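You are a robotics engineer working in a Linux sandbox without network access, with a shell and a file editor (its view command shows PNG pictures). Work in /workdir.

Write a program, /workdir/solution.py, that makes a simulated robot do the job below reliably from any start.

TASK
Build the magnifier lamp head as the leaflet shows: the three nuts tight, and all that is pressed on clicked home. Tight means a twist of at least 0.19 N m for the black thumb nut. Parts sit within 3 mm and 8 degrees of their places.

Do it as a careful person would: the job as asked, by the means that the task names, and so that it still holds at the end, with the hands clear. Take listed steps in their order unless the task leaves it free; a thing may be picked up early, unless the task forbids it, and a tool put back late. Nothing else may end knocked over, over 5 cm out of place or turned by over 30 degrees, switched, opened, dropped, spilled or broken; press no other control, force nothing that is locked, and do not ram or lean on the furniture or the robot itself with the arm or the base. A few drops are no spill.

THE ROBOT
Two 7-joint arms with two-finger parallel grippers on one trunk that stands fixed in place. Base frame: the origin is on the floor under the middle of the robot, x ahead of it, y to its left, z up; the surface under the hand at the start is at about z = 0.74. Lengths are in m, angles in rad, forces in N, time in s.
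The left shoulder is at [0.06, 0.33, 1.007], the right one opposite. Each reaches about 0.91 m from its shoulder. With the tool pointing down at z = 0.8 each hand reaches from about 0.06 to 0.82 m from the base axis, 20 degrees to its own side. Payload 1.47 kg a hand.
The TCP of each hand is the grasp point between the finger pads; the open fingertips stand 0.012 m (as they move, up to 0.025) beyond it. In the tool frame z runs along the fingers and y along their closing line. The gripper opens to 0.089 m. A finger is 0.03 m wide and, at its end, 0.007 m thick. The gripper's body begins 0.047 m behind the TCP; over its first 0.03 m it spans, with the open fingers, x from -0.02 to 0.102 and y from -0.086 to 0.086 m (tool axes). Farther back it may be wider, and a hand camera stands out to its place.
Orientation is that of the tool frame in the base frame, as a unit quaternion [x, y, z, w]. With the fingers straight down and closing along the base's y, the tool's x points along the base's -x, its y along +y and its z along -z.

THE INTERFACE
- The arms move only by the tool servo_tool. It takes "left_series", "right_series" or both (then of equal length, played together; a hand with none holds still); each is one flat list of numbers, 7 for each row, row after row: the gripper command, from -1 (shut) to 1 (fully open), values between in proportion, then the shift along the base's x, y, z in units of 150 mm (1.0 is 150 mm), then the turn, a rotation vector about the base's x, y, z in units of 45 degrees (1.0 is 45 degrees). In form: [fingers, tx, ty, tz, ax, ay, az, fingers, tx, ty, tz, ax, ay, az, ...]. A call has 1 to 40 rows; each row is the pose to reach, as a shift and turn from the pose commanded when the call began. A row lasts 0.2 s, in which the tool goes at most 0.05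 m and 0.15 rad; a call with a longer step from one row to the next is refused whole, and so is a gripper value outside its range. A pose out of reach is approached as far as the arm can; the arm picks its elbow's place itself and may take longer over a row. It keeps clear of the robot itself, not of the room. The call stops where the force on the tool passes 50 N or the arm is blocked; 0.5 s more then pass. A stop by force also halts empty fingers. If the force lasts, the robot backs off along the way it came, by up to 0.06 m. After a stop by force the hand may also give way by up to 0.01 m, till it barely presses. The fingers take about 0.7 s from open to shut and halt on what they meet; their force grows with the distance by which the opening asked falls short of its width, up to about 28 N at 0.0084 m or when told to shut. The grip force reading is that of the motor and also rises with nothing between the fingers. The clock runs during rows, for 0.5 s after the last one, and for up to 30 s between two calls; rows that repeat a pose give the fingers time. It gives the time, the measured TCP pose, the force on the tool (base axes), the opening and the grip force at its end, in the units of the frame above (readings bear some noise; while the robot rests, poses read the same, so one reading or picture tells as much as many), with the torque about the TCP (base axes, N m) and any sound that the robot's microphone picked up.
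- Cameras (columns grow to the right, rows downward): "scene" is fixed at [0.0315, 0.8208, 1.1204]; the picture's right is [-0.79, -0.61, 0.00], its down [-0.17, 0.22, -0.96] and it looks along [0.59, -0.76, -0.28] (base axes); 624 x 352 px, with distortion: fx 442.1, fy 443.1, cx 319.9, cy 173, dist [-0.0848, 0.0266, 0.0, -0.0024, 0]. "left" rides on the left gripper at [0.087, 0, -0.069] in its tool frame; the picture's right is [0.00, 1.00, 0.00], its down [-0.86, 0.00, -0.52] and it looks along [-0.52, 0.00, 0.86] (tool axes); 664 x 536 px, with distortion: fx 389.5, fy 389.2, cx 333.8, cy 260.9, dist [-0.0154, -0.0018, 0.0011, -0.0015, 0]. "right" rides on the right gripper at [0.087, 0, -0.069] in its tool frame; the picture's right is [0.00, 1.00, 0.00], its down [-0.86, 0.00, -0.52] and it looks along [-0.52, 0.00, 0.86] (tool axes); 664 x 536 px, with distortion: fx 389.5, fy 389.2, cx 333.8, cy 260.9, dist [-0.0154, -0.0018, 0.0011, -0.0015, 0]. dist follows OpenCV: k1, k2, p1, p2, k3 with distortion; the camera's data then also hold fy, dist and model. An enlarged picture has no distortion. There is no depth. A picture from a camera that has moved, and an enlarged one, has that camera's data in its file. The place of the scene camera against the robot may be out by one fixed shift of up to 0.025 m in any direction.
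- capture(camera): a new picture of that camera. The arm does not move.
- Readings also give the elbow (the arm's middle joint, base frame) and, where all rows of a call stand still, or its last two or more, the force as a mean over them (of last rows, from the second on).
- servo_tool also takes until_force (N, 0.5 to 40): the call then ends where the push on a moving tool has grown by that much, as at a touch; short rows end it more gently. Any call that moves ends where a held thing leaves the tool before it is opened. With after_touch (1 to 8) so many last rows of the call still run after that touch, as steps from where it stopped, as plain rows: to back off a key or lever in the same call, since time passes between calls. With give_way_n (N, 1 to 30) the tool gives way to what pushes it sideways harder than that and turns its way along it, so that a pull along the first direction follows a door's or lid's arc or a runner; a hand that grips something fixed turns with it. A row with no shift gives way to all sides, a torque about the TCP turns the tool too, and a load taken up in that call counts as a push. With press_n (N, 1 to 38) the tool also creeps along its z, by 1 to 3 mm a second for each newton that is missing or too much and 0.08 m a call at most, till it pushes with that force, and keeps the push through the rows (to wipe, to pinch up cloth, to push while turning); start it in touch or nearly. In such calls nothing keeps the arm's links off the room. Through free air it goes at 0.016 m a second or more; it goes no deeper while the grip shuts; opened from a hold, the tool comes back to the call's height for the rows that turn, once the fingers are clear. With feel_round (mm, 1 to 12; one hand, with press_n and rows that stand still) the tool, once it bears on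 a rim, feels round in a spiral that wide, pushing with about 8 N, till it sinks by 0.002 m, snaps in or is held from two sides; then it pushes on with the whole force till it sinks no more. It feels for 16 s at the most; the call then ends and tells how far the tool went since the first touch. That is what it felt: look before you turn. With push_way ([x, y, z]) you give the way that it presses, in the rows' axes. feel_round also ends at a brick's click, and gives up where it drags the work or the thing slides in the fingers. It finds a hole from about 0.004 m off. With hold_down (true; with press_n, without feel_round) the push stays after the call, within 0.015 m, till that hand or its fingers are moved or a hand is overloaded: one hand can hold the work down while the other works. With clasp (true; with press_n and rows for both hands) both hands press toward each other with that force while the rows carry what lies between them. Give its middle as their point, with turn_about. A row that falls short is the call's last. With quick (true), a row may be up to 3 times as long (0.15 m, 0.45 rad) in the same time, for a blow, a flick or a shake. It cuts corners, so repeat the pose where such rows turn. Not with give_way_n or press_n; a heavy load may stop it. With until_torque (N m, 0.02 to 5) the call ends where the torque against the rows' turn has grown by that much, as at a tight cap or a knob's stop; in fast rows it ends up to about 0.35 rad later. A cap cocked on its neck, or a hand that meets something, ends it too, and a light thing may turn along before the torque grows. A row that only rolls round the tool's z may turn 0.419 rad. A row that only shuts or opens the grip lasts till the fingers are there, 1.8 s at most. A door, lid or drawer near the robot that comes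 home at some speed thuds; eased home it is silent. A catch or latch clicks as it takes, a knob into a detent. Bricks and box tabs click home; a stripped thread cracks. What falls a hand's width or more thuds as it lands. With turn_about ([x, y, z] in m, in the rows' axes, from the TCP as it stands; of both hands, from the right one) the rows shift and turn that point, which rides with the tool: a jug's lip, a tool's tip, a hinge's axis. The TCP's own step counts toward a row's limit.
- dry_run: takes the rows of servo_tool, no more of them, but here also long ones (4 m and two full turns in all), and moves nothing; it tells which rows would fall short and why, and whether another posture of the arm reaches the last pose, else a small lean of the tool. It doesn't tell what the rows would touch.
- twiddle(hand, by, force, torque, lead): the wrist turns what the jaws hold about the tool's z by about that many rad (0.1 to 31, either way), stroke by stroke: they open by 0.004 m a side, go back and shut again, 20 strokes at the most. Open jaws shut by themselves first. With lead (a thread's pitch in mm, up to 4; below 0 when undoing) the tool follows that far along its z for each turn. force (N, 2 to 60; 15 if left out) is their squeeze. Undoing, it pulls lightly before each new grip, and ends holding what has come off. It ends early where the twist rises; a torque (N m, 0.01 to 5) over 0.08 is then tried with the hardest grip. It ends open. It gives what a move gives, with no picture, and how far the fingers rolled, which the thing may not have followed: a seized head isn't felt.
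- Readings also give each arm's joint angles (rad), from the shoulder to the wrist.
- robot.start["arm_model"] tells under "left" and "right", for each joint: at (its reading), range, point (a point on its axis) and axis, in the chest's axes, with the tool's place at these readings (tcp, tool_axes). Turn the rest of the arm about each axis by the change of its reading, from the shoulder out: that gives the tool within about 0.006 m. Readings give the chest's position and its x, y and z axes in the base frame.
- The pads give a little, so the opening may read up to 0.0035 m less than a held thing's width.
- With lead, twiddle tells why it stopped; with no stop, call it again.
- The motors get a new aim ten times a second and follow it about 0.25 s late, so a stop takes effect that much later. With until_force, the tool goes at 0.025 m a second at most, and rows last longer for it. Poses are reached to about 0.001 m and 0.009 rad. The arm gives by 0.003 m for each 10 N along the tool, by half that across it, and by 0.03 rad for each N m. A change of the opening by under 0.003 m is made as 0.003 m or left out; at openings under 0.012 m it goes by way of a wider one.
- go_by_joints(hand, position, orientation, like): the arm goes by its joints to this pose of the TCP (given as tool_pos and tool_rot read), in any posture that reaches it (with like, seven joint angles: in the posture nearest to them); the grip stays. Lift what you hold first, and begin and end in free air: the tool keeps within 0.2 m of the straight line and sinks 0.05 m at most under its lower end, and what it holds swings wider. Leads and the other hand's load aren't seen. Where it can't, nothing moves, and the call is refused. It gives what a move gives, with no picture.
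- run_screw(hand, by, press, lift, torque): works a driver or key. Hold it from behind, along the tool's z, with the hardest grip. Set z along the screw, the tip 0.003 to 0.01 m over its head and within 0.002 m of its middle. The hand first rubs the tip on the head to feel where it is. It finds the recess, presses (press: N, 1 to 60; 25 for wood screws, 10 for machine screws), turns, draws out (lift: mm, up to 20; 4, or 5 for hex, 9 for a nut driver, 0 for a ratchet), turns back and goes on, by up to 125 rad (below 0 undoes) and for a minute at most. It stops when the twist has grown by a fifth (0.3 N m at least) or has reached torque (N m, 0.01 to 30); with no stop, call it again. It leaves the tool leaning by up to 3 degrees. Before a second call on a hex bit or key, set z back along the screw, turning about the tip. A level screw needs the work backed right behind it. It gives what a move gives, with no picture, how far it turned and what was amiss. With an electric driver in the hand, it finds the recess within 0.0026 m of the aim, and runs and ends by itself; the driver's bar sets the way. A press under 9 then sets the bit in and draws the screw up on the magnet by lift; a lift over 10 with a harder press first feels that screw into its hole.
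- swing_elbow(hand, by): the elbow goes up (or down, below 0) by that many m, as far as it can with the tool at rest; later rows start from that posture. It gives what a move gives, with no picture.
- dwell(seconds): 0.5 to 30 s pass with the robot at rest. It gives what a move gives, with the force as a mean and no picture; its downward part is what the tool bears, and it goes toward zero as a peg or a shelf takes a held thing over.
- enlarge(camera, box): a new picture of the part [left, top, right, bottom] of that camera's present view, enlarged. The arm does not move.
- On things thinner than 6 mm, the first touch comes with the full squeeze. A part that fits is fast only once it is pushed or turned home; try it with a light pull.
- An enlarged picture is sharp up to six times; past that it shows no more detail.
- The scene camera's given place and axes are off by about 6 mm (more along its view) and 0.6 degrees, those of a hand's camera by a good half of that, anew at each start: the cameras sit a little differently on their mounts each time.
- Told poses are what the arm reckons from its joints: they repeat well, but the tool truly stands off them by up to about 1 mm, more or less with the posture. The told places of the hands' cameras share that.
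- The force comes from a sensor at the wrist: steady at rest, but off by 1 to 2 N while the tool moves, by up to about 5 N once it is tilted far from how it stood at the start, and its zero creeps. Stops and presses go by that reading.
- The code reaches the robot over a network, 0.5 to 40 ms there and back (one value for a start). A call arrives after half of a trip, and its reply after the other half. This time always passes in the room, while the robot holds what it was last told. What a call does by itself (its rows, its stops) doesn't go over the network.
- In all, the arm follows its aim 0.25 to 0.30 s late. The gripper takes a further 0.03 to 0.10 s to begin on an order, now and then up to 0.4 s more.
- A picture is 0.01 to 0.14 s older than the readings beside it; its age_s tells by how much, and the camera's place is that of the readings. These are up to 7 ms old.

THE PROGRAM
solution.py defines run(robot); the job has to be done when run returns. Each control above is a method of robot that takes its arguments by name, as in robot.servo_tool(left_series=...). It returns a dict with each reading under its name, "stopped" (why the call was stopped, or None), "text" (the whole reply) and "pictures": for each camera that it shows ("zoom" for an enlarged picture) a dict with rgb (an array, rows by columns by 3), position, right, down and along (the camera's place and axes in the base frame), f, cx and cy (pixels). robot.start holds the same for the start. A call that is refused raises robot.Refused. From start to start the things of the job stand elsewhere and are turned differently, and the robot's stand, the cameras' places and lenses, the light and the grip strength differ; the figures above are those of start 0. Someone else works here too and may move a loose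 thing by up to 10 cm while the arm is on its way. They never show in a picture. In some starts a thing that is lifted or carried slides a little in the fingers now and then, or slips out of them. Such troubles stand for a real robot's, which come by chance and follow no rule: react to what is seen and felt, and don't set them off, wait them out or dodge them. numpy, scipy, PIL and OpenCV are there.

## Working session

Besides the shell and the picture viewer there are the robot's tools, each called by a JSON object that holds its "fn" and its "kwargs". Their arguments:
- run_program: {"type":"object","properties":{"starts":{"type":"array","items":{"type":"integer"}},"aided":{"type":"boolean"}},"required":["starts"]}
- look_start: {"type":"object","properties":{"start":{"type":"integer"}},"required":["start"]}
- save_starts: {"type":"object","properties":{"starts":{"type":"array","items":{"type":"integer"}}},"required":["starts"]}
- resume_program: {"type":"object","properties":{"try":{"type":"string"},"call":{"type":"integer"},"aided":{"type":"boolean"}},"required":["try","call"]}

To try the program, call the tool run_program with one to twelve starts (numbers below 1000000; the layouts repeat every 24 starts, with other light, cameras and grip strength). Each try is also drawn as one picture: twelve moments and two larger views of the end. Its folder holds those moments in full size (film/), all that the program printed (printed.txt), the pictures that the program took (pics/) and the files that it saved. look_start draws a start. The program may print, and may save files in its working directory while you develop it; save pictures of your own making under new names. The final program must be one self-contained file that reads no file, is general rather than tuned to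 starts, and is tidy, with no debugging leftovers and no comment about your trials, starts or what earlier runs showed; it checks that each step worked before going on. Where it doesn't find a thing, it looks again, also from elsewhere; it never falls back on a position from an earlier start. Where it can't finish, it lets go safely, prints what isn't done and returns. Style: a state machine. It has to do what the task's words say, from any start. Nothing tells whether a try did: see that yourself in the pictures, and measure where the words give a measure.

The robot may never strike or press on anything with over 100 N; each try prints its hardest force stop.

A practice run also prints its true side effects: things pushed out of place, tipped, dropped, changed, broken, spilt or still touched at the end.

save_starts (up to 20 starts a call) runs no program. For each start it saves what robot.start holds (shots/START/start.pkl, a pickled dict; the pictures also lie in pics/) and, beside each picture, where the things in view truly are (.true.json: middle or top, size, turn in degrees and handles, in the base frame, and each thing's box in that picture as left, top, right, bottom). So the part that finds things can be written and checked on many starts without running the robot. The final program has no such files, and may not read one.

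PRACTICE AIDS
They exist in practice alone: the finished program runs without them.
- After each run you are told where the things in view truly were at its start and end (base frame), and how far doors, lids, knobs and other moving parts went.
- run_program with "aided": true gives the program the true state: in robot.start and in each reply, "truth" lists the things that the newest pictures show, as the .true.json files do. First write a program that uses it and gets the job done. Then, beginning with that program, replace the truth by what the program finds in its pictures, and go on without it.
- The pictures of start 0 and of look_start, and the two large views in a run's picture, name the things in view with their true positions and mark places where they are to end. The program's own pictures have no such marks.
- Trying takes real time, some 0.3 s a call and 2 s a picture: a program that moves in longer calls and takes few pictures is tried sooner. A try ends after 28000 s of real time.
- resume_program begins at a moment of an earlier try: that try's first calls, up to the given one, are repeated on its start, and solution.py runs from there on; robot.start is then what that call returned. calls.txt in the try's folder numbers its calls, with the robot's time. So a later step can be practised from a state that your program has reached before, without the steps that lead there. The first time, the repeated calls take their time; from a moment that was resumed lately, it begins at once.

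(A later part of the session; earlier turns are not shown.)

```bash
cd /workdir; cat dev/build.sh dev/hooks.py dev/lg.sh dev/show.py dev/ed.py; cat /tmp/patch.py; ls runs
```

```text
#!/bin/bash
# usage: build.sh [final] | build.sh "STEPS" LIMIT VERBOSE [extra patch file]
cd /workdir
if [ "$1" = final ]; then cat src/[a-z]_*.py > solution.py; else
(cat src/[a-z]_*.py; echo; echo "STEPS=${1:-None}; LIMIT=${2:-4000}; VERBOSE=${3:-0}"; cat dev/hooks.py $4) > solution.py; fi
python3 -c "import ast;ast.parse(open('solution.py').read())" && (python3 -m pyflakes solution.py 2>/dev/null | head); wc -l solution.py


# ===== development hooks =====
import pickle, time as _time, traceback
MAXSET = 1
STARTS = {(0.468, 0.257, 0.997): 3, (0.412, 0.211, 1.097): 8, (0.453, 0.246, 1.016): 5, (0.456, 0.081, 1.023): 17, (0.363, 0.144, 1.086): 9, (0.443, 0.137, 1.003): 2, (0.462, 0.238, 1.066): 11, (0.415, 0.206, 1.088): 25, (0.381, 0.091, 1.097): 13, (0.451, 0.106, 1.005): 6, (0.442, 0.137, 1.019): 14, (0.381, 0.091, 1.078): 19, (0.465, 0.287, 1.018): 24, (0.423, 0.188, 1.004): 7, (0.424, 0.186, 1.007): 0, (0.411, 0.211, 1.048): 10, (0.365, 0.142, 1.082): 18, (0.367, 0.136, 1.09): 15, (0.447, 0.122, 1.043): 12, (0.461, 0.031, 1.013): 16, (0.42, 0.194, 1.043): 4, (0.439, 0.148, 1.015): 1}
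np.set_printoptions(precision=1, suppress=True, linewidth=200)
_LOG = open('log.txt', 'w'); _VIEWS = []; _J = {}
def L(*a):
    j = _J.get('job'); t = j.arms[0].readings['time_s'] if j else 0
    print(f'{t:7.1f}', *a, file=_LOG, flush=True)
def ps(p): return f"{p.p*1e3} tilt {p.tilt/DEG:.1f} az {azimuth(p.R[:,2])/DEG:.0f} yaw {p.yaw/DEG:.1f}"
def truth_of(name, near):
    if not _J['aided']: return ''
    ts = [t for t in _J['truth'] if name.split()[-1] in t['name'] and name.split()[0] in t['name']]
    t = min(ts, key=lambda t: np.linalg.norm(np.subtract(t['centre'], near)), default=None)
    return f"TRUE {np.array(t['centre'])*1e3} T{t['tilt']} y{t['yaw']}" if t else 'TRUE none'
class Rb:
    def __init__(s, r): s.r = r; s.n = 0
    def __getattr__(s, n):
        f = getattr(s.r, n)
        if n in ('Refused', 'start'): return f
        def g(**k):
            s.n += 1
            try: r = f(**k)
            except s.r.Refused as e: L('   REFUSED', n, str(e)[:200]); raise
            if r.get('truth') and n == 'enlarge': _J['truth'] = r['truth']
            if n == 'swing_elbow': L('   swing', k['hand'], r[k['hand'] + '_elbow'], round(r[k['hand'] + '_joint angles'][6] / DEG), r['stopped'])
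            if n == 'dry_run':
                if 'fall short' in r['text']: L('   dry', r['text'][:110].replace('\n', '|').replace(' hand would fall short:',''))
                return r
            ex = ' | '.join(l for l in r['text'].split('\n') if not l.startswith(('left_', 'right_', 'chest', 'time_s', 'left joints', 'right joints', 'stops so far')))
            opts = {a: b for a, b in k.items() if not a.endswith('series')}
            if n == 'servo_tool' and (ex or 'press_n' in opts or VERBOSE):
                for h in ('left', 'right'):
                    if h + '_series' in k: L(f'   #{s.n}', h[0], opts, np.array(r[h + '_tool_pos']) * 1e3, 'F', r[h + '_contact_force'], 'Tz', r[h + '_torque'][2], 'gap', r[h + '_finger_gap'], ex.replace("the force on the tool changed by as much as was asked; the commanded pos","TOUCH")[:(60 if "TOUCH" in ex or "changed by" in ex else 150)])
            return r
        return g
def _wrap(cls, name, after):
    f = getattr(cls, name)
    def g(self, *a, **k):
        t = _time.process_time(); r = f(self, *a, **k); after(self, r, _time.process_time() - t, *a, **k); return r
    setattr(cls, name, g)
_View = View.__init__
def _vinit(self, picture, camera, gap):
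    _View(self, picture, camera, gap); self.n = len(_VIEWS)
    _VIEWS.append(dict(pic={**picture, 'rgb': cv2.imencode('.jpg', picture['rgb'], [1, 97])[1]}, mount=(camera.mount.p, camera.mount.R), corr=(camera.correction.p, camera.correction.R), balance=camera.balance, gap=gap, state=_J.get('state')))
View.__init__ = _vinit
_fit = fit
def fit(views, shape, pose, *a, **k):
    r = _fit(views, shape, pose, *a, **k)
    import sys
    who = sys._getframe(1).f_code.co_name
    if who in ('locate', 'see_hold', 'pick', 'recognise'):
        d = (r.pose @ shape.middle - pose @ shape.middle) * 1e3; w = turn_vector(r.pose.R @ pose.R.T) / DEG
        if who == 'see_hold': d, w = d @ views[0].tool.R, w @ views[0].tool.R
        L('  fit', who, [v.n for v in views], f'{r.matched}/{r.visible}', 'moved', d, w, 'at', r.pose @ shape.middle * 1e3 if shape is not HOUSING else r.pose.p * 1e3)
        _VIEWS[views[0].n].setdefault('fits', []).append((who, [v.n for v in views], next((k.name for k in KINDS if k.shape is shape), 'housing'), r.pose.p, r.pose.R))
    return r
_wrap(Bench, 'recognise', lambda s, r, t, views, th, *a: L('  recognise', th.kind.name, [v.n for v in views], r and (r @ th.kind.shape.middle * 1e3, round(r.tilt / DEG, 1), round(r.yaw / DEG, 1)), 'was', th.middle * 1e3, truth_of(th.kind.name, th.middle), f'{t:.1f}s'))
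_wrap(Bench, 'take_stock', lambda s, r, t, views, *a: L('  stock', [v.n for v in views], ' '.join(f"{th.kind.name[:6]}({th.middle[0]*1e3:.0f},{th.middle[1]*1e3:.0f})" for th in s.things), 'housing', ps(s.housing), 'mat', s.mat[1].p * 1e3, s.mat[0].solids[0].high * 1e3, round(s.mat[1].yaw / DEG, 2), f'{t:.1f}s'))
def _plan(s, p, t, *a):
    L('  plan', p and f"{p.arm.side} merit {p.merit:.2f} w {p.width*1e3:.0f} pick {p.pick.p*1e3} pitch {pitch_of(p.pick.R)/DEG:.0f} twist {p.arm.twist_at(p.pick)/DEG:.0f} spin {p.spin and round(p.spin/DEG)} rest {p.rest and (p.rest.p*1e3, round(p.release_pitch/DEG), round(p.arm.twist_at(p.rest)/DEG))}", f'{t:.1f}s')
_wrap(Planner, 'to_seat', _plan); _wrap(Planner, 'to_rest', _plan)
_wrap(Job, 'stroke', lambda s, r, t, *a: L('  stroke', round(r[0] / DEG, 1), r[1], s.arm.pose.p * 1e3, s.arm.force, s.arm.reading('torque')[2]))
_wrap(Arm, 'touch_down', lambda s, r, t, d, f: L('  touch', f, s.pose.p * 1e3, s.force, 'height %.1f' % _J['job'].height() if _J['job'].carrying and _J['state'] == 'INSERT' else ''))
def run(robot):
    rb = Rb(robot); job = Job(rb); _J.update(job=job, aided='truth' in robot.start, truth=[])
    start = STARTS[min(STARTS, key=lambda k: np.linalg.norm(np.subtract(k, robot.start['left_tool_pos'])))]
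    steps = STEPS.get(start) if isinstance(STEPS, dict) else STEPS
    if steps:
        job.open_seats = [LEAFLET[i] for i in steps]
        _ts = Bench.take_stock
        Bench.take_stock = lambda s, views, kinds, margin: _ts(s, views, [k for k in KINDS if any(seat.kind is k and seat not in s.seated for seat in LEAFLET)], margin)
    for st in State:
        if st is State.DONE: continue
        def mk(st, f):
            def g():
                _J['state'] = st.name; a = job.arm
                L(st.name, job.open_seats[0].kind.name if job.open_seats else '', f'#{rb.n}', a.side[0], f'tw {a.twist/DEG:.0f}/{a.twist_at(a.pose)/DEG:.0f} elbow {a.reading("elbow")[2]:.2f}')
                if (a.readings['time_s'] > LIMIT or job.setbacks > MAXSET) and st not in (State.FINISH, State.GIVE_UP): return State.FINISH
                try: return f()
                except Trouble as e: L('TROUBLE', e); raise
            return g
        setattr(job, st.name.lower(), mk(st, getattr(job, st.name.lower())))
    try: job.run(); print('open', len(job.open_seats), 'slack', len(job.slack_nuts))
    except Exception: L(traceback.format_exc()); print(traceback.format_exc()[-600:])
    finally:
        pickle.dump(_VIEWS, open('views.pkl', 'wb')); print('time', job.arms[0].readings['time_s'], 'calls', rb.n, 'views', len(_VIEWS))
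#!/bin/bash
# lg.sh run from to
awk -v a=${2:-0} -v b=${3:-99999} '$1>=a && $1<=b' /workdir/runs/$1/log.txt | grep -v "CHOOSE\|DRAW_NEAR\|DECIDE\|RECOVER\|CALIBRATE\|TICK_OFF\|fit pick\|fit recognise\|stopped in row.*TOUCH" | sed 's/np.float64//g; s/array//g; s/  */ /g; s/elbow/e/' | cut -c1-${4:-190}
# show.py run scale cols n1 n2 ... : views with their fits drawn (suffix r = raw)
exec(open('/workdir/dev/data.py').read())
V=views(sys.argv[1]); sc=float(sys.argv[2]); ims=[]
for a in sys.argv[4:]:
    n=int(a.rstrip('r')); v=V[n]; im=cv2.resize(v.rgb[...,::-1],None,fx=sc,fy=sc,interpolation=cv2.INTER_AREA)
    if not a.endswith('r'):
        last={}
        for m in range(max(0,n-3),n+1):
            for who,ns,name,p,R in V[m].d.get('fits',[]):
                if n in ns: last[name]=Pose(p,R)
        for name,p in last.items(): draw(v,SH[name],p,sc=sc,im=im)
    im=np.ascontiguousarray(im[::-1,::-1]); cv2.putText(im,f"{n} {v.d['state']}",(3,14),0,0.5,(0,255,255),1); ims.append(im)
cv2.imwrite('/tmp/a.png',grid(ims,int(sys.argv[3])))
import glob
def rep(a,b,n=1):
    hits=[f for f in glob.glob('/workdir/src/*.py') if a in open(f).read()]
    assert len(hits)==1,(len(hits),a[:80])
    s=open(hits[0]).read(); assert s.count(a)==n,(s.count(a),a[:80])
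    open(hits[0],'w').write(s.replace(a,b))
def between(a,b,new):
    hits=[f for f in glob.glob('/workdir/src/*.py') if a in open(f).read()]
    assert len(hits)==1,(len(hits),a[:80])
    s=open(hits[0]).read(); assert s.count(a)==1,a
    i=s.index(a); j=s.index(b,i+1) if b else len(s)
    open(hits[0],'w').write(s[:i]+new+s[j:])
def run(robot):
    job = Job(robot); a = job.arms[0]; job.arms[1].park()
    def say(t): print(t, a.pose.p * 1e3, a.force, (a.stopped or '')[:40])
    a.opening = 0
    g = Pose((0.77, 0.25, 0.90), attitude(0, 24 * DEG)); a.travel(g); a.settle(g); say('air')
    a.servo(a.still(4), press_n=12, push_way=[0, 0, -1]); say('way down')
    a.settle(g); a.servo(a.still(4), press_n=12); say('no way')
    a.settle(g); a.servo(a.still(4), press_n=12, push_way=[-0.5, 0, -1]); say('way in')
    for p, pitch in (((0.70, 0.30), 0), ((0.70, 0.30), 24), ((0.55, 0.13), 0)):
      for mode in ('plain', 'tilted', 'give'):
        g = tool_at(np.array([p[0]-0.016, p[1], 0.754]), pitch * DEG, 0); a.travel(g); a.settle(g); a.touch_down(0.01, 3); say(f'{mode} {pitch} touch')
        out = heading(azimuth(g.p - a.shoulder))
        for f in (12, 24, 36):
            o = dict(plain=dict(push_way=[0, 0, -1]), tilted=dict(push_way=list(-UP - 0.3 * out)), give=dict(push_way=[0, 0, -1], give_way_n=2))[mode]
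            try: a.servo(a.still(4), press_n=f, **o); say(f'   {f}')
            except robot.Refused as e: print(e); break
        a.unload()
    print(a.readings['text'][-400:])
002_start0
003_start0
004_start0
006_start0
007_start0
008_start0
009_start0
010_start0
011_start0
012_start0
013_start2
014_start10
014_start11
014_start14
014_start16
014_start17
014_start4
014_start6
015_start0
016_start0
017_start2
018_start0
019_start0
019_start2
019_start4
020_start0
020_start2
020_start4
021_start0
```

```bash
cd /workdir; cat src/c_vision.py
```

```text
# ---------------------------------------------------------------------------------------------
# Pictures, and fitting shapes to them
# ---------------------------------------------------------------------------------------------

def tip_length(gap):
    """How far the fingertips stand beyond the TCP at this opening."""
    return np.sqrt(0.055 ** 2 - (gap / 2 - 0.00895) ** 2) - 0.03004


def fingers(gap):
    half, tip = gap / 2 / MM, tip_length(gap) / MM
    return Shape([block for side in (1, -1) for block in (
        Block((-16, side * half, tip - 39), (16, side * (half + 7), tip)),
        Block((-8, side * (half + 7), tip - 39), (8, side * (half + 13), tip - 8)),
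        Block((-18, side * max(half - 16, 0), -47), (18, side * (half + 32), tip - 39)))])


def camera_pose(picture):
    axes = np.transpose([picture["right"], picture["down"], picture["along"]])
    return Pose(picture["position"], Rotation.from_matrix(axes).as_matrix())


@dataclass
class Camera:
    """A hand's camera: its told mount, the correction to that, and its white balance."""
    mount: Pose
    correction: Pose = field(default_factory=Pose)
    balance: object = 1.0


class View:
    """One picture of a hand's camera, with the camera's corrected pose."""

    def __init__(self, picture, camera, gap):
        self.rgb, self.gap, self.balance = picture["rgb"], gap, camera.balance
        self.f, self.c = picture["f"], np.array([picture["cx"], picture["cy"]])
        self.told = camera_pose(picture)
        self.camera = self.told @ camera.correction
        self.tool = self.told @ camera.mount.inverse()

    def tone(self):
        return cv2.GaussianBlur(np.sqrt(self.rgb.astype(np.float32) + 4), (0, 0), 0.7)

    def hsv(self):
        smooth = cv2.GaussianBlur((self.rgb * self.balance / 255).astype(np.float32), (0, 0), 1)
        return cv2.cvtColor(smooth, cv2.COLOR_RGB2HSV)

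    def painted(self, paint):
        """1 for the pixels of this colour."""
        hue, saturation, value = cv2.split(self.hsv)
        brightness = value / np.percentile(value[::4, ::4], 60)
        return ((abs(wrap(hue - paint.hue, 360)) < paint.spread)
                & (paint.saturation[0] <= saturation) & (saturation <= paint.saturation[1])
                & (paint.brightness[0] <= brightness) & (brightness <= paint.brightness[1])
                ).astype(np.float32)

    def project(self, points):
        local = (points - self.camera.p) @ self.camera.R
        return local[..., :2] / np.maximum(local[..., 2:], 1e-3) * self.f + self.c

    def depth(self, points):
        return (points - self.camera.p) @ self.camera.R[:, 2]

    def rays(self, pixels):
        flat = (np.asarray(pixels, float) - self.c) / self.f
        return np.concatenate([flat, np.ones_like(flat[..., :1])], axis=-1) @ self.camera.R.T

    def planes(self, pixels, normals):
        """The normals of the planes through the camera and lines in the picture."""
        offset = -(normals * (pixels - self.c)).sum(axis=-1, keepdims=True) / self.f
        planes = np.concatenate([normals, offset], axis=-1) @ self.camera.R.T
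        return planes / np.linalg.norm(planes, axis=-1, keepdims=True)

    def shows(self, points, cover=()):
        """Which points are in the frame and hidden by neither the fingers nor the cover."""
        pixels = self.project(points)
        shown = np.all((pixels > 4) & (pixels < np.array(self.rgb.shape[1::-1]) - 5), axis=1)
        for shape, pose in [(fingers(self.gap), self.tool), *cover]:
            inward = pose.inverse()
            shown &= ~shape.hides(inward @ points, inward @ self.camera.p)
        return shown

    def unobstructed(self):
        """1 for the pixels that look past the fingers."""
        height, width = self.rgb.shape[:2]
        pixels = np.stack(np.meshgrid(np.arange(2, width, 4), np.arange(2, height, 4)), axis=-1)
        shown = self.shows(self.camera.p + 0.3 * self.rays(pixels.reshape(-1, 2)))
        mask = cv2.erode(shown.reshape(pixels.shape[:2]).astype(np.float32), np.ones((5, 5)))
        return cv2.resize(mask, (width, height), interpolation=cv2.INTER_NEAREST)

    def sample(self, image, pixels):
        pixels = pixels.astype(np.float32)
        return cv2.remap(image, pixels[..., 0], pixels[..., 1], cv2.INTER_LINEAR)


def outline(view, points, count=48):
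    """Rows of a point and its tangent, spread evenly round the outline of a convex hull."""
    pixels = view.project(points)
    order = cv2.convexHull(pixels.astype(np.float32), returnPoints=False)[:, 0]
    order = np.append(order, order[0])
    run = np.concatenate([[0], np.cumsum(np.linalg.norm(np.diff(pixels[order], axis=0), axis=1))])
    stations = (np.arange(count) + 0.5) / count * run[-1]
    side = np.searchsorted(run, stations) - 1
    a, b = points[order[side]], points[order[side + 1]]
    share = (stations - run[side]) / (run[side + 1] - run[side])
    return np.hstack([a + share[:, None] * (b - a),
                      (b - a) / np.linalg.norm(b - a, axis=1, keepdims=True)])


def trace(view, shape, pose, window, cover=()):
    """Seeks the picture's edges within a window of the shape's visible ones.

    Gives the shape's points, the planes through the camera in which their edges were seen,
    and for each whether an edge was seen at all.
    """
    edges = np.hstack([pose @ shape.edges[:, :3], shape.edges[:, 3:] @ pose.R.T])
    eye = pose.inverse() @ view.camera.p
    grazed = np.abs(eye[2] - shape.edges[:, 2]) < np.sin(10 * DEG) * np.linalg.norm(eye)
    edges = edges[~grazed & ~shape.hides(shape.edges[:, :3], eye)]
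    if shape.hull is not None:
        edges = np.vstack([edges, outline(view, pose @ shape.hull)])
    edges = edges[view.shows(edges[:, :3], cover)]
    if not len(edges):
        return np.zeros((0, 3)), np.zeros((0, 3)), np.zeros(0, bool)
    points = edges[:, :3]
    pixels = view.project(points)
    along = view.project(points + 1e-4 * edges[:, 3:]) - pixels
    along /= np.linalg.norm(along, axis=1, keepdims=True) + 1e-12
    normals = along[:, ::-1] * (1, -1)
    spacing = np.maximum(window * view.f / view.depth(points), 1.5) / 10
    offsets = spacing[:, None] * np.arange(-11, 12)
    middle = pixels[:, None] + offsets[..., None] * normals[:, None]
    reach = np.maximum(spacing, 0.8)[:, None, None] * normals[:, None]
    change = sum(view.sample(view.tone, middle + reach + aside * along[:, None])
                 - view.sample(view.tone, middle - reach + aside * along[:, None])
                 for aside in (-1.5, 0, 1.5))
    strength = np.linalg.norm(change, axis=2) / 3
    before, at, after = strength[:, :-2], strength[:, 1:-1], strength[:, 2:]
    merit = np.sqrt(at) * ((at >= before) & (at >= after) & (at > 0.3))
    best = (merit * np.exp(-0.5 * (np.arange(-10, 11) / 7) ** 2)).argmax(axis=1)
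    pick = np.arange(len(points)), best
    fraction = 0.5 * (before - after)[pick] / np.minimum((before - 2 * at + after)[pick], -1e-6)
    found = pixels + (spacing * (best - 10 + np.clip(fraction, -1, 1)))[:, None] * normals
    return points, view.planes(found, normals), merit[pick] > 0


@dataclass
class Fit:
    pose: Pose
    matched: int
    visible: int

    @property
    def share(self):
        return self.matched / max(self.visible, 1)

    @property
    def merit(self):
        return self.matched - 0.5 * self.visible


def best_of(fits):
    return max(fits, key=lambda result: result.merit, default=None)


def fit(views, shape, pose, freedom, windows, cover=(), axes=np.eye(3)):
    """Moves the shape until its edges lie on those of the pictures.

    freedom says how far it may be from the given pose, in mm along and in degrees about the
    given axes; windows are the widths in mm within which edges are sought, round after round.
    """
    freedom = np.multiply(freedom, [MM] * 3 + [DEG] * 3)
    both = np.kron(np.eye(2), axes)
    stiffness = both @ np.diag(1 / np.square(freedom)) @ both.T
    moved = np.zeros(6)
    for window in np.multiply(windows, MM):
        traces = [trace(view, shape, pose, window, cover) for view in views]
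        points, planes, seen = (np.concatenate(column) for column in zip(*traces))
        eyes = np.repeat([view.camera.p for view in views], [len(t[0]) for t in traces], axis=0)
        misses = (planes * (points - eyes)).sum(axis=1)
        slopes = np.hstack([planes, np.cross(points - pose.p, planes)])
        step = np.zeros(6)
        for _ in range(4):
            scale = 0.3 * window
            weights = seen / (1 + ((misses + slopes @ step) / scale) ** 2) ** 2 / (3 * scale) ** 2
            step = -np.linalg.solve(slopes.T * weights @ slopes + stiffness,
                                    slopes.T * weights @ misses + stiffness @ moved)
        pose, moved = pose.nudged(step), moved + step
    return Fit(pose, int((seen & (np.abs(misses + slopes @ step) < 0.5 * window)).sum()), len(seen))


def calibrate(views, pose, cover):
    """How a camera truly sits on its mount, from views all round the housing at this pose.

    Gives the correction to the camera's told pose and the housing's pose, or None.
    """
    sights = []
    for view in views:
        result = find_housing([view], pose, cover, loose=True)
        if result:
            moved = [(shape, result.pose @ pose.inverse() @ at) for shape, at in cover]
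            points, planes, seen = trace(view, HOUSING, result.pose, 0.8 * MM, moved)
            sights.append((view.told, result.pose.inverse() @ points[seen],
                           planes[seen] @ view.camera.R))
    if len(sights) < len(views) - 1:
        return None

    def unpack(x):
        return Pose(x[:3], turn(x[3:6])), pose.nudged(np.array([x[6], x[7], 0, 0, 0, x[8]]))

    def misses(x):
        correction, housing = unpack(x)
        sways = x[9:].reshape(-1, 3)
        rows = [(planes * ((told.shifted(sway) @ correction).inverse() @ housing @ points))
                .sum(axis=1) / (0.3 * MM) for (told, points, planes), sway in zip(sights, sways)]
        return np.concatenate([*rows, x[:3] / (5 * MM), x[3:6] / (0.5 * DEG), x[9:] / (0.4 * MM)])

    solution = least_squares(misses, np.zeros(9 + 3 * len(sights)), x_scale=1e-3)
    return unpack(least_squares(misses, solution.x, x_scale=1e-3, loss="soft_l1").x)


class Chart:
    """A level grid over a stretch of the bench, onto which pictures are laid."""

    CELL = 1.5 * MM

    def __init__(self, low, high):
        self.low = np.array(low[:2], float)
        self.x, self.y = np.meshgrid(*(np.arange(a, b, self.CELL) for a, b in zip(low, high)))

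    def points(self, z):
        return np.stack([self.x, self.y, np.full_like(self.x, z)], axis=-1)

    def blend(self, views, z, images):
        """The mean over the views of an image of each, as it falls on the plane at z."""
        total, count = 0.0, 0.0
        for view, image in zip(views, images):
            pixels = view.project(self.points(z))
            shown = view.sample(view.unobstructed, pixels)
            total, count = total + view.sample(image, pixels) * shown, count + shown
        return total / np.maximum(count, 1)

    def grain(self, views, z):
        """Edges at the height z, as complex numbers whose angle is twice that of the edge."""
        total, count = 0.0, 0.0
        for view in views:
            pixels = view.project(self.points(z))
            shown = cv2.erode(view.sample(view.unobstructed, pixels), np.ones((3, 3)))
            tone = view.sample(view.tone, pixels)
            slope = cv2.Sobel(tone, cv2.CV_32F, 1, 0) + 1j * cv2.Sobel(tone, cv2.CV_32F, 0, 1)
            tensor = (slope ** 2).sum(axis=2)
            total, count = total - shown * tensor / (np.abs(tensor) + 8), count + shown
        return total / np.maximum(count, 1)

    def peaks(self, score, least, spacing, most=6):
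        score = np.where(score >= cv2.dilate(score, np.ones((7, 7))), score, -np.inf)
        for _ in range(most):
            index = np.unravel_index(score.argmax(), score.shape)
            if score[index] < least:
                return
            yield np.array([self.x[index], self.y[index]]), index
            score[np.hypot(self.x - self.x[index], self.y - self.y[index]) < spacing] = -np.inf

    def search(self, views, shape, z, yaws=(0.0,)):
        """Poses standing at z where the pictures show the shape's topmost edges, best first."""
        top = shape.edges[:, 2].max()
        edges = shape.edges[shape.edges[:, 2] > top - 0.5 * MM]
        grain = self.grain(views, z + top)
        half = int(np.linalg.norm(edges[:, :2], axis=1).max() / self.CELL) + 4
        scores = []
        for yaw in yaws:
            cells = np.round((level(yaw=yaw) @ edges[:, :3])[:, :2] / self.CELL).astype(int) + half
            stencil = np.zeros((2 * half + 1,) * 2, complex)
            np.add.at(stencil, (cells[:, 1], cells[:, 0]),
                      np.exp(2j * (np.arctan2(edges[:, 4], edges[:, 3]) + yaw)) / len(edges))
            scores.append(sum(cv2.filter2D(part(grain).astype(np.float32), -1, part(stencil),
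                                           borderType=cv2.BORDER_CONSTANT)
                              for part in (np.real, np.imag)))
        return [level((*place, z), yaws[np.array(scores)[(slice(None), *index)].argmax()])
                for place, index in self.peaks(np.max(scores, axis=0), 0.15, 0.03)]


def find_housing(views, near, cover=(), loose=False, radius=0.02):
    """The housing's fit within a radius of this pose; cover is what sits in it there.

    A loose fit allows for a camera that is not calibrated yet.
    """
    freedom = (10, 10, 10, 1, 1, 12) if loose else (10, 10, 1.5, 0.2, 0.2, 12)
    chart = Chart(near.p[:2] - radius - 0.105, near.p[:2] + radius + 0.105)
    heights = MAT_Z + MM * np.array([0, -4, 4, -8, 8] if loose else [0, -2, 2])
    centres = [chart.search(views, HOUSING, z)[:2] for z in heights]
    centres = filter(None, itertools.chain(*itertools.zip_longest(*centres)))
    fits = []
    for swing, centre in itertools.product((0, 5, -5, 10, -10, 16, -16, 22, -22), centres):
        pose = level(centre.p, near.yaw + swing * DEG)
        moved = [(shape, pose @ near.inverse() @ at) for shape, at in cover]
        fits.append(fit(views, HOUSING, pose, freedom, (5, 4, 3, 2, 1.5, 1, 0.8, 0.8), moved))
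        if fits[-1].share > 0.66:
            break
    best = best_of(fits)
    return best if best and best.share > 0.55 and best.matched > 100 else None


def blob(view, paint, centre, radius):
    """The border pixels of the patch of this colour that lies in a ball about the centre."""
    middle, reach = view.project(centre), view.f * radius / view.depth(centre)
    disc = cv2.circle(np.zeros(view.rgb.shape[:2], np.uint8), middle.astype(int), int(reach), 1, -1)
    brush = cv2.getStructuringElement(cv2.MORPH_ELLIPSE, (2 * int(reach / 22) + 1,) * 2)
    mask = cv2.morphologyEx(disc * view.painted(paint).astype(np.uint8), cv2.MORPH_CLOSE, brush)
    mask = cv2.morphologyEx(mask, cv2.MORPH_OPEN, brush)
    borders = cv2.findContours(mask, cv2.RETR_EXTERNAL, cv2.CHAIN_APPROX_SIMPLE)[0]
    border = max(borders, key=lambda b: cv2.contourArea(cv2.convexHull(b)), default=None)
    if border is None or cv2.contourArea(cv2.convexHull(border)) < 0.25 * reach ** 2:
        return None
    return border[:, 0].astype(float)


def all_attitudes(spins):
    """Turns that point a part's top in all directions, with each of these spins about it."""
    height = np.linspace(1, -1, 240)
    tops = [np.sqrt(1 - z * z) * heading(2.39996 * i) + z * UP for i, z in enumerate(height)]
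    return np.array([turn(turn_onto(UP, top)) for top in tops])[:, None] @ spins


def candidates(views, kind, centre, most=12):
    """Poses, with their tops in different directions, that fill the coloured patch in each view."""
    shape, middle = kind.shape, kind.shape.middle
    hull = shape.hull - middle
    spins = np.arange(12 if kind.symmetry else 1) * 15 * DEG
    attitudes = all_attitudes(np.array([turn(UP * spin) for spin in spins])).reshape(-1, 3, 3)
    ways = np.array([heading(angle)[:2] for angle in np.arange(20) * np.pi / 10])
    for margin in (9 * MM, 3 * MM):
        planes, levels = [], []
        for view in views:
            border = blob(view, kind.paint, centre, np.linalg.norm(hull, axis=1).max() + margin)
            if border is None:
                return []
            planes.append(view.planes(border[(border @ ways.T).argmax(axis=0)], ways))
            levels.append(planes[-1] @ view.camera.p)
        planes = np.concatenate(planes)
        room = np.concatenate(levels) - ((planes @ attitudes) @ hull.T).max(axis=2)
        weights = np.ones_like(room)
        for scale in np.array([4, 2, 1, 1]) * MM:
            weighted = planes.T * weights[:, None]
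            centres = np.linalg.solve(weighted @ planes + 1e-6 * np.eye(3),
                                      weighted @ room[..., None])[..., 0]
            weights = 1 / (1 + ((room - centres @ planes.T) / scale) ** 2)
        order = np.argsort(-weights.sum(axis=1))
        centre = centres[order[0]]
    poses = []
    while len(poses) < most and len(order):
        R = attitudes[order[0]]
        poses.append(Pose(centres[order[0]] - R @ middle, R))
        order = order[attitudes[order, :, 2] @ R[:, 2] < np.cos(28 * DEG)]
    return poses


def recognise_small(views, kind, centre, cover):
    """The fit of a small part near this point, in whatever attitude it lies."""
    def fitted(pose, windows=(2, 1.5, 1, 0.7, 0.7)):
        return fit(views, kind.shape, pose, (5, 5, 5, 17, 17, 17), windows, cover)

    fits = sorted(map(fitted, candidates(views, kind, centre)), key=lambda result: -result.merit)
    turns = [turn((angle * DEG, 0, 0)) for angle in (0, 180, *[90, -90] * bool(kind.symmetry))]
    pivots = [kind.shape.middle + UP * rise * MM for rise in (0, 2)]
    return best_of(fitted(result.pose @ Pose(pivot - R @ pivot, R), (3, 2, 1.5, 1, 0.7, 0.7))
                   for result, R, pivot in itertools.product(fits[:2], turns, pivots))


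def paint_share(views, kind, pose):
    """How much of the part's top has the part's colour in the pictures, were it at this pose."""
    points = pose @ kind.shape.solids[0].lid()
    samples = np.concatenate([view.sample(view.painted(kind.paint), view.project(points)[None])[0]
                              [view.shows(points)] for view in views])
    return samples.mean() if len(samples) else 0.0


def recognise_large(views, kind, poses, cover):
    """The best fit of a large part that has its colour, starting from these poses."""
    spins = np.arange(12) * 10 * DEG if kind.symmetry == 3 else [0.0]
    fits = [best_of(fit(views, kind.shape, pose @ level(yaw=spin), (6, 6, 4, 3, 3, 10),
                        (5, 4, 3, 2, 1.5, 1, 0.8, 0.8), cover) for spin in spins) for pose in poses]
    return best_of(result for result in fits if paint_share(views, kind, result.pose) > 0.5)
```

```bash
cd /workdir; sed -i 's/    job = Job(robot); a = job.arms\[0\]; job.arms\[1\].park()/    job = Job(robot); _J.update(job=job, aided=False, state="X"); a = job.arms[0]; job.arms[1].park()/' /tmp/patch.py; sed -i '/say(.air.)/d; /say(.way down.)/d; /say(.no way.)/d; /say(.way in.)/d' /tmp/patch.py; dev/build.sh None 4000 0 /tmp/patch.py; cat start0/pics/000_scene.true.json 2>/dev/null | head -5; ls start0/pics pics | head -30; cat dev/layouts.py | head -30
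```

```text
2286 solution.py
pics:

start0/pics:
000_left.json
000_left.png
000_right.json
000_right.png
000_scene.json
000_scene.png
import json,glob,pickle,numpy as np
ab={'cushion ring':'CU','magnifier lens':'LE','clamp ring':'CL','black thumb nut':'N','yellow bulb unit':'Y','purple bulb unit':'P','lamp driver':'DR','red plug-in fuse':'FU','neck hood':'HO','dimmer knob':'KN','diffuser ring':'DI'}
def things(s):
    T={}
    for f in glob.glob(f'/workdir/shots/{s}/pics/*.true.json'):
        for t in json.load(open(f))['things']: T[(t['name'],tuple(t['centre']))]=t
    return sorted(T.values(),key=lambda t:list(ab).index(t['name']) if t['name'] in ab else 99)
if __name__=='__main__':
  for s in range(20):
    print(s,' '.join(f"{ab.get(t['name'],t['name'])}({t['centre'][0]*1000:.0f},{t['centre'][1]*1000:.0f},{t['centre'][2]*1000-700:.0f}"+(f" T{t['tilt']}" if t['tilt']>2 else '')+(f" y{t['yaw']:.0f}" if t['tilt']>2 or t['name'] in('neck hood','clamp ring') else '')+")" for t in things(s)))
```

View /workdir/start0/pics/000_scene.png

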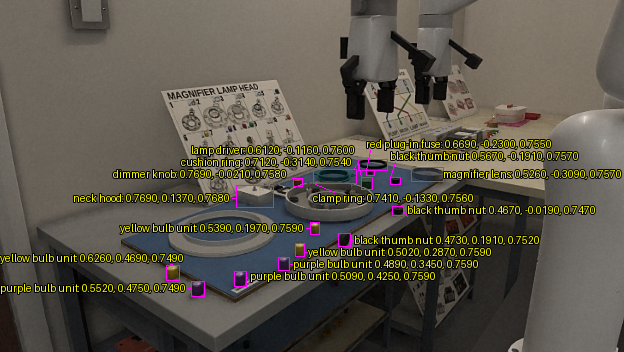

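{"fn": "run_program", "kwargs": {"starts": [0], "aided": true}}

```text
start 0: the program crashed; ended at 125 s after 111 calls; force stops 1, the hardest at 93 N; side effects: lamp base is still touched; picture: runs/022_start0/film.png
truly, at the start (base frame, m): cushion ring middle [0.712, -0.314, 0.754], turned -44.0 degrees; magnifier lens middle [0.526, -0.309, 0.757], turned 35.0 degrees; clamp ring middle [0.741, -0.133, 0.756], turned -90.0 degrees; black thumb nut middle [0.473, 0.191, 0.752], turned 92.0 degrees; black thumb nut middle [0.467, -0.019, 0.747], turned 45.0 degrees; black thumb nut middle [0.567, -0.191, 0.757], turned -98.0 degrees; yellow bulb unit middle [0.539, 0.197, 0.759], turned -90.0 degrees; yellow bulb unit middle [0.626, 0.469, 0.749], turned -40.0 degrees; yellow bulb unit middle [0.502, 0.287, 0.759], turned 111.0 degrees; purple bulb unit middle [0.489, 0.345, 0.759], turned -44.0 degrees; purple bulb unit middle [0.509, 0.425, 0.759], turned 92.0 degrees; purple bulb unit middle [0.552, 0.475, 0.749], turned -154.0 degrees; lamp driver middle [0.612, -0.116, 0.76], turned 119.0 degrees; red plug-in fuse middle [0.669, -0.23, 0.755], turned -161.0 degrees; neck hood middle [0.769, 0.137, 0.768], turned -90.0 degrees; dimmer knob middle [0.769, -0.021, 0.758], turned -90.0 degrees
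truly, at the end (base frame, m): cushion ring middle [0.712, -0.314, 0.754], turned -44.0 degrees; magnifier lens middle [0.526, -0.309, 0.757], turned 35.0 degrees; clamp ring middle [0.741, -0.133, 0.756], turned -90.0 degrees; black thumb nut middle [0.473, 0.191, 0.752], turned 92.0 degrees; black thumb nut middle [0.467, -0.019, 0.747], turned 45.0 degrees; black thumb nut middle [0.567, -0.191, 0.757], turned -98.0 degrees; yellow bulb unit middle [0.539, 0.197, 0.759], turned -90.0 degrees; yellow bulb unit middle [0.626, 0.469, 0.749], turned -40.0 degrees; yellow bulb unit middle [0.502, 0.287, 0.759], turned 111.0 degrees; purple bulb unit middle [0.489, 0.345, 0.759], turned -44.0 degrees; purple bulb unit middle [0.509, 0.425, 0.759], turned 92.0 degrees; purple bulb unit middle [0.552, 0.475, 0.749], turned -154.0 degrees; lamp driver middle [0.612, -0.116, 0.76], turned 119.0 degrees; red plug-in fuse middle [0.669, -0.23, 0.755], turned -161.0 degrees; neck hood middle [0.769, 0.137, 0.768], turned -90.0 degrees; dimmer knob middle [0.769, -0.021, 0.758], turned -90.0 degrees
plain 0 touch [700.1 300.2 774.4] [-0.1  0.1  0.3] stopped in row 6 (left hand): the force 
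   12 [700.3 300.2 774.2] [-8.   0.  13.1] 
   24 [700.3 300.2 774.1] [-14.9  -0.1  24.2] 
   36 [700.4 300.2 774.1] [-20.6   0.5  36.3] 
tilted 0 touch [700.1 299.7 774.4] [-0.2 -0.2  0.4] stopped in row 6 (left hand): the force 
   12 [700.1 299.7 774.4] [-0.4 -0.1 12.9] 
   24 [700.  299.7 774.4] [-1.6 -0.5 24.4] 
   36 [699.9 299.7 774.3] [-4.9 -0.9 39. ] 
give 0 touch [700.1 300.5 774.4] [-0.4 -0.2  0.8] stopped in row 6 (left hand): the force 
   12 [700.2 300.5 774.3] [-2.6  0.4 11. ] 
   24 [700.3 300.5 774.1] [-4.3 -0.1 22.4] 
   36 [700.3 300.4 774.1] [-2.2  0.  33.5] 
plain 24 touch [688.9 299.9 778.2] [-0.1 -0.3  0.7] stopped in row 6 (left hand): the force 
   12 [689.1 300.  778. ] [-7.1 -0.1 12.6] 
   24 [689.1 300.  777.9] [-14.4  -0.2  24.9] 
   36 [689.1 300.  777.8] [-21.6   0.   37.1] 
tilted 24 touch [689.  300.1 778.4] [-0.4 -0.3  0.8] stopped in row 6 (left hand): the force 
   12 [688.8 299.9 778.2] [-1.2  0.9 12.8] 
   24 [688.5 299.9 778.2] [-4.3  0.4 25.3] 
   36 [688.3 300.  778.1] [-8.1  0.  39.5] 
give 24 touch [688.9 299.4 778.4] [-0.2 -0.4  0.9] stopped in row 6 (left hand): the force 
   12 [688.8 299.5 778.2] [-1.  -0.7 10.3] 
   24 [688.8 299.7 778.1] [-5.3 -0.5 23.4] 
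   36 [688.8 299.6 778.1] [-3.  -0.8 33.8] 
Traceback (most recent call last):
  File "solution.py", line 2279, in run
    g = tool_at(np.array([p[0]-0.016, p[1], 0.754]), pitch * DEG, 0); a.travel(g); a.settle(g); a.touch_down(0.01, 3); say(f'{mode} {pitch} touch')
                                                                      ~~~~~~~~^^^
  File "solution.py", line 1083, in travel
    self.expect(goal)
    ~~~~~~~~~~~^^^^^^
  File "solution.py", line 1064, in expect
    raise Trouble(f"the {self.side} hand did not get where it was sent")
<run_path>.Trouble: the left hand did not get where it was sent
```

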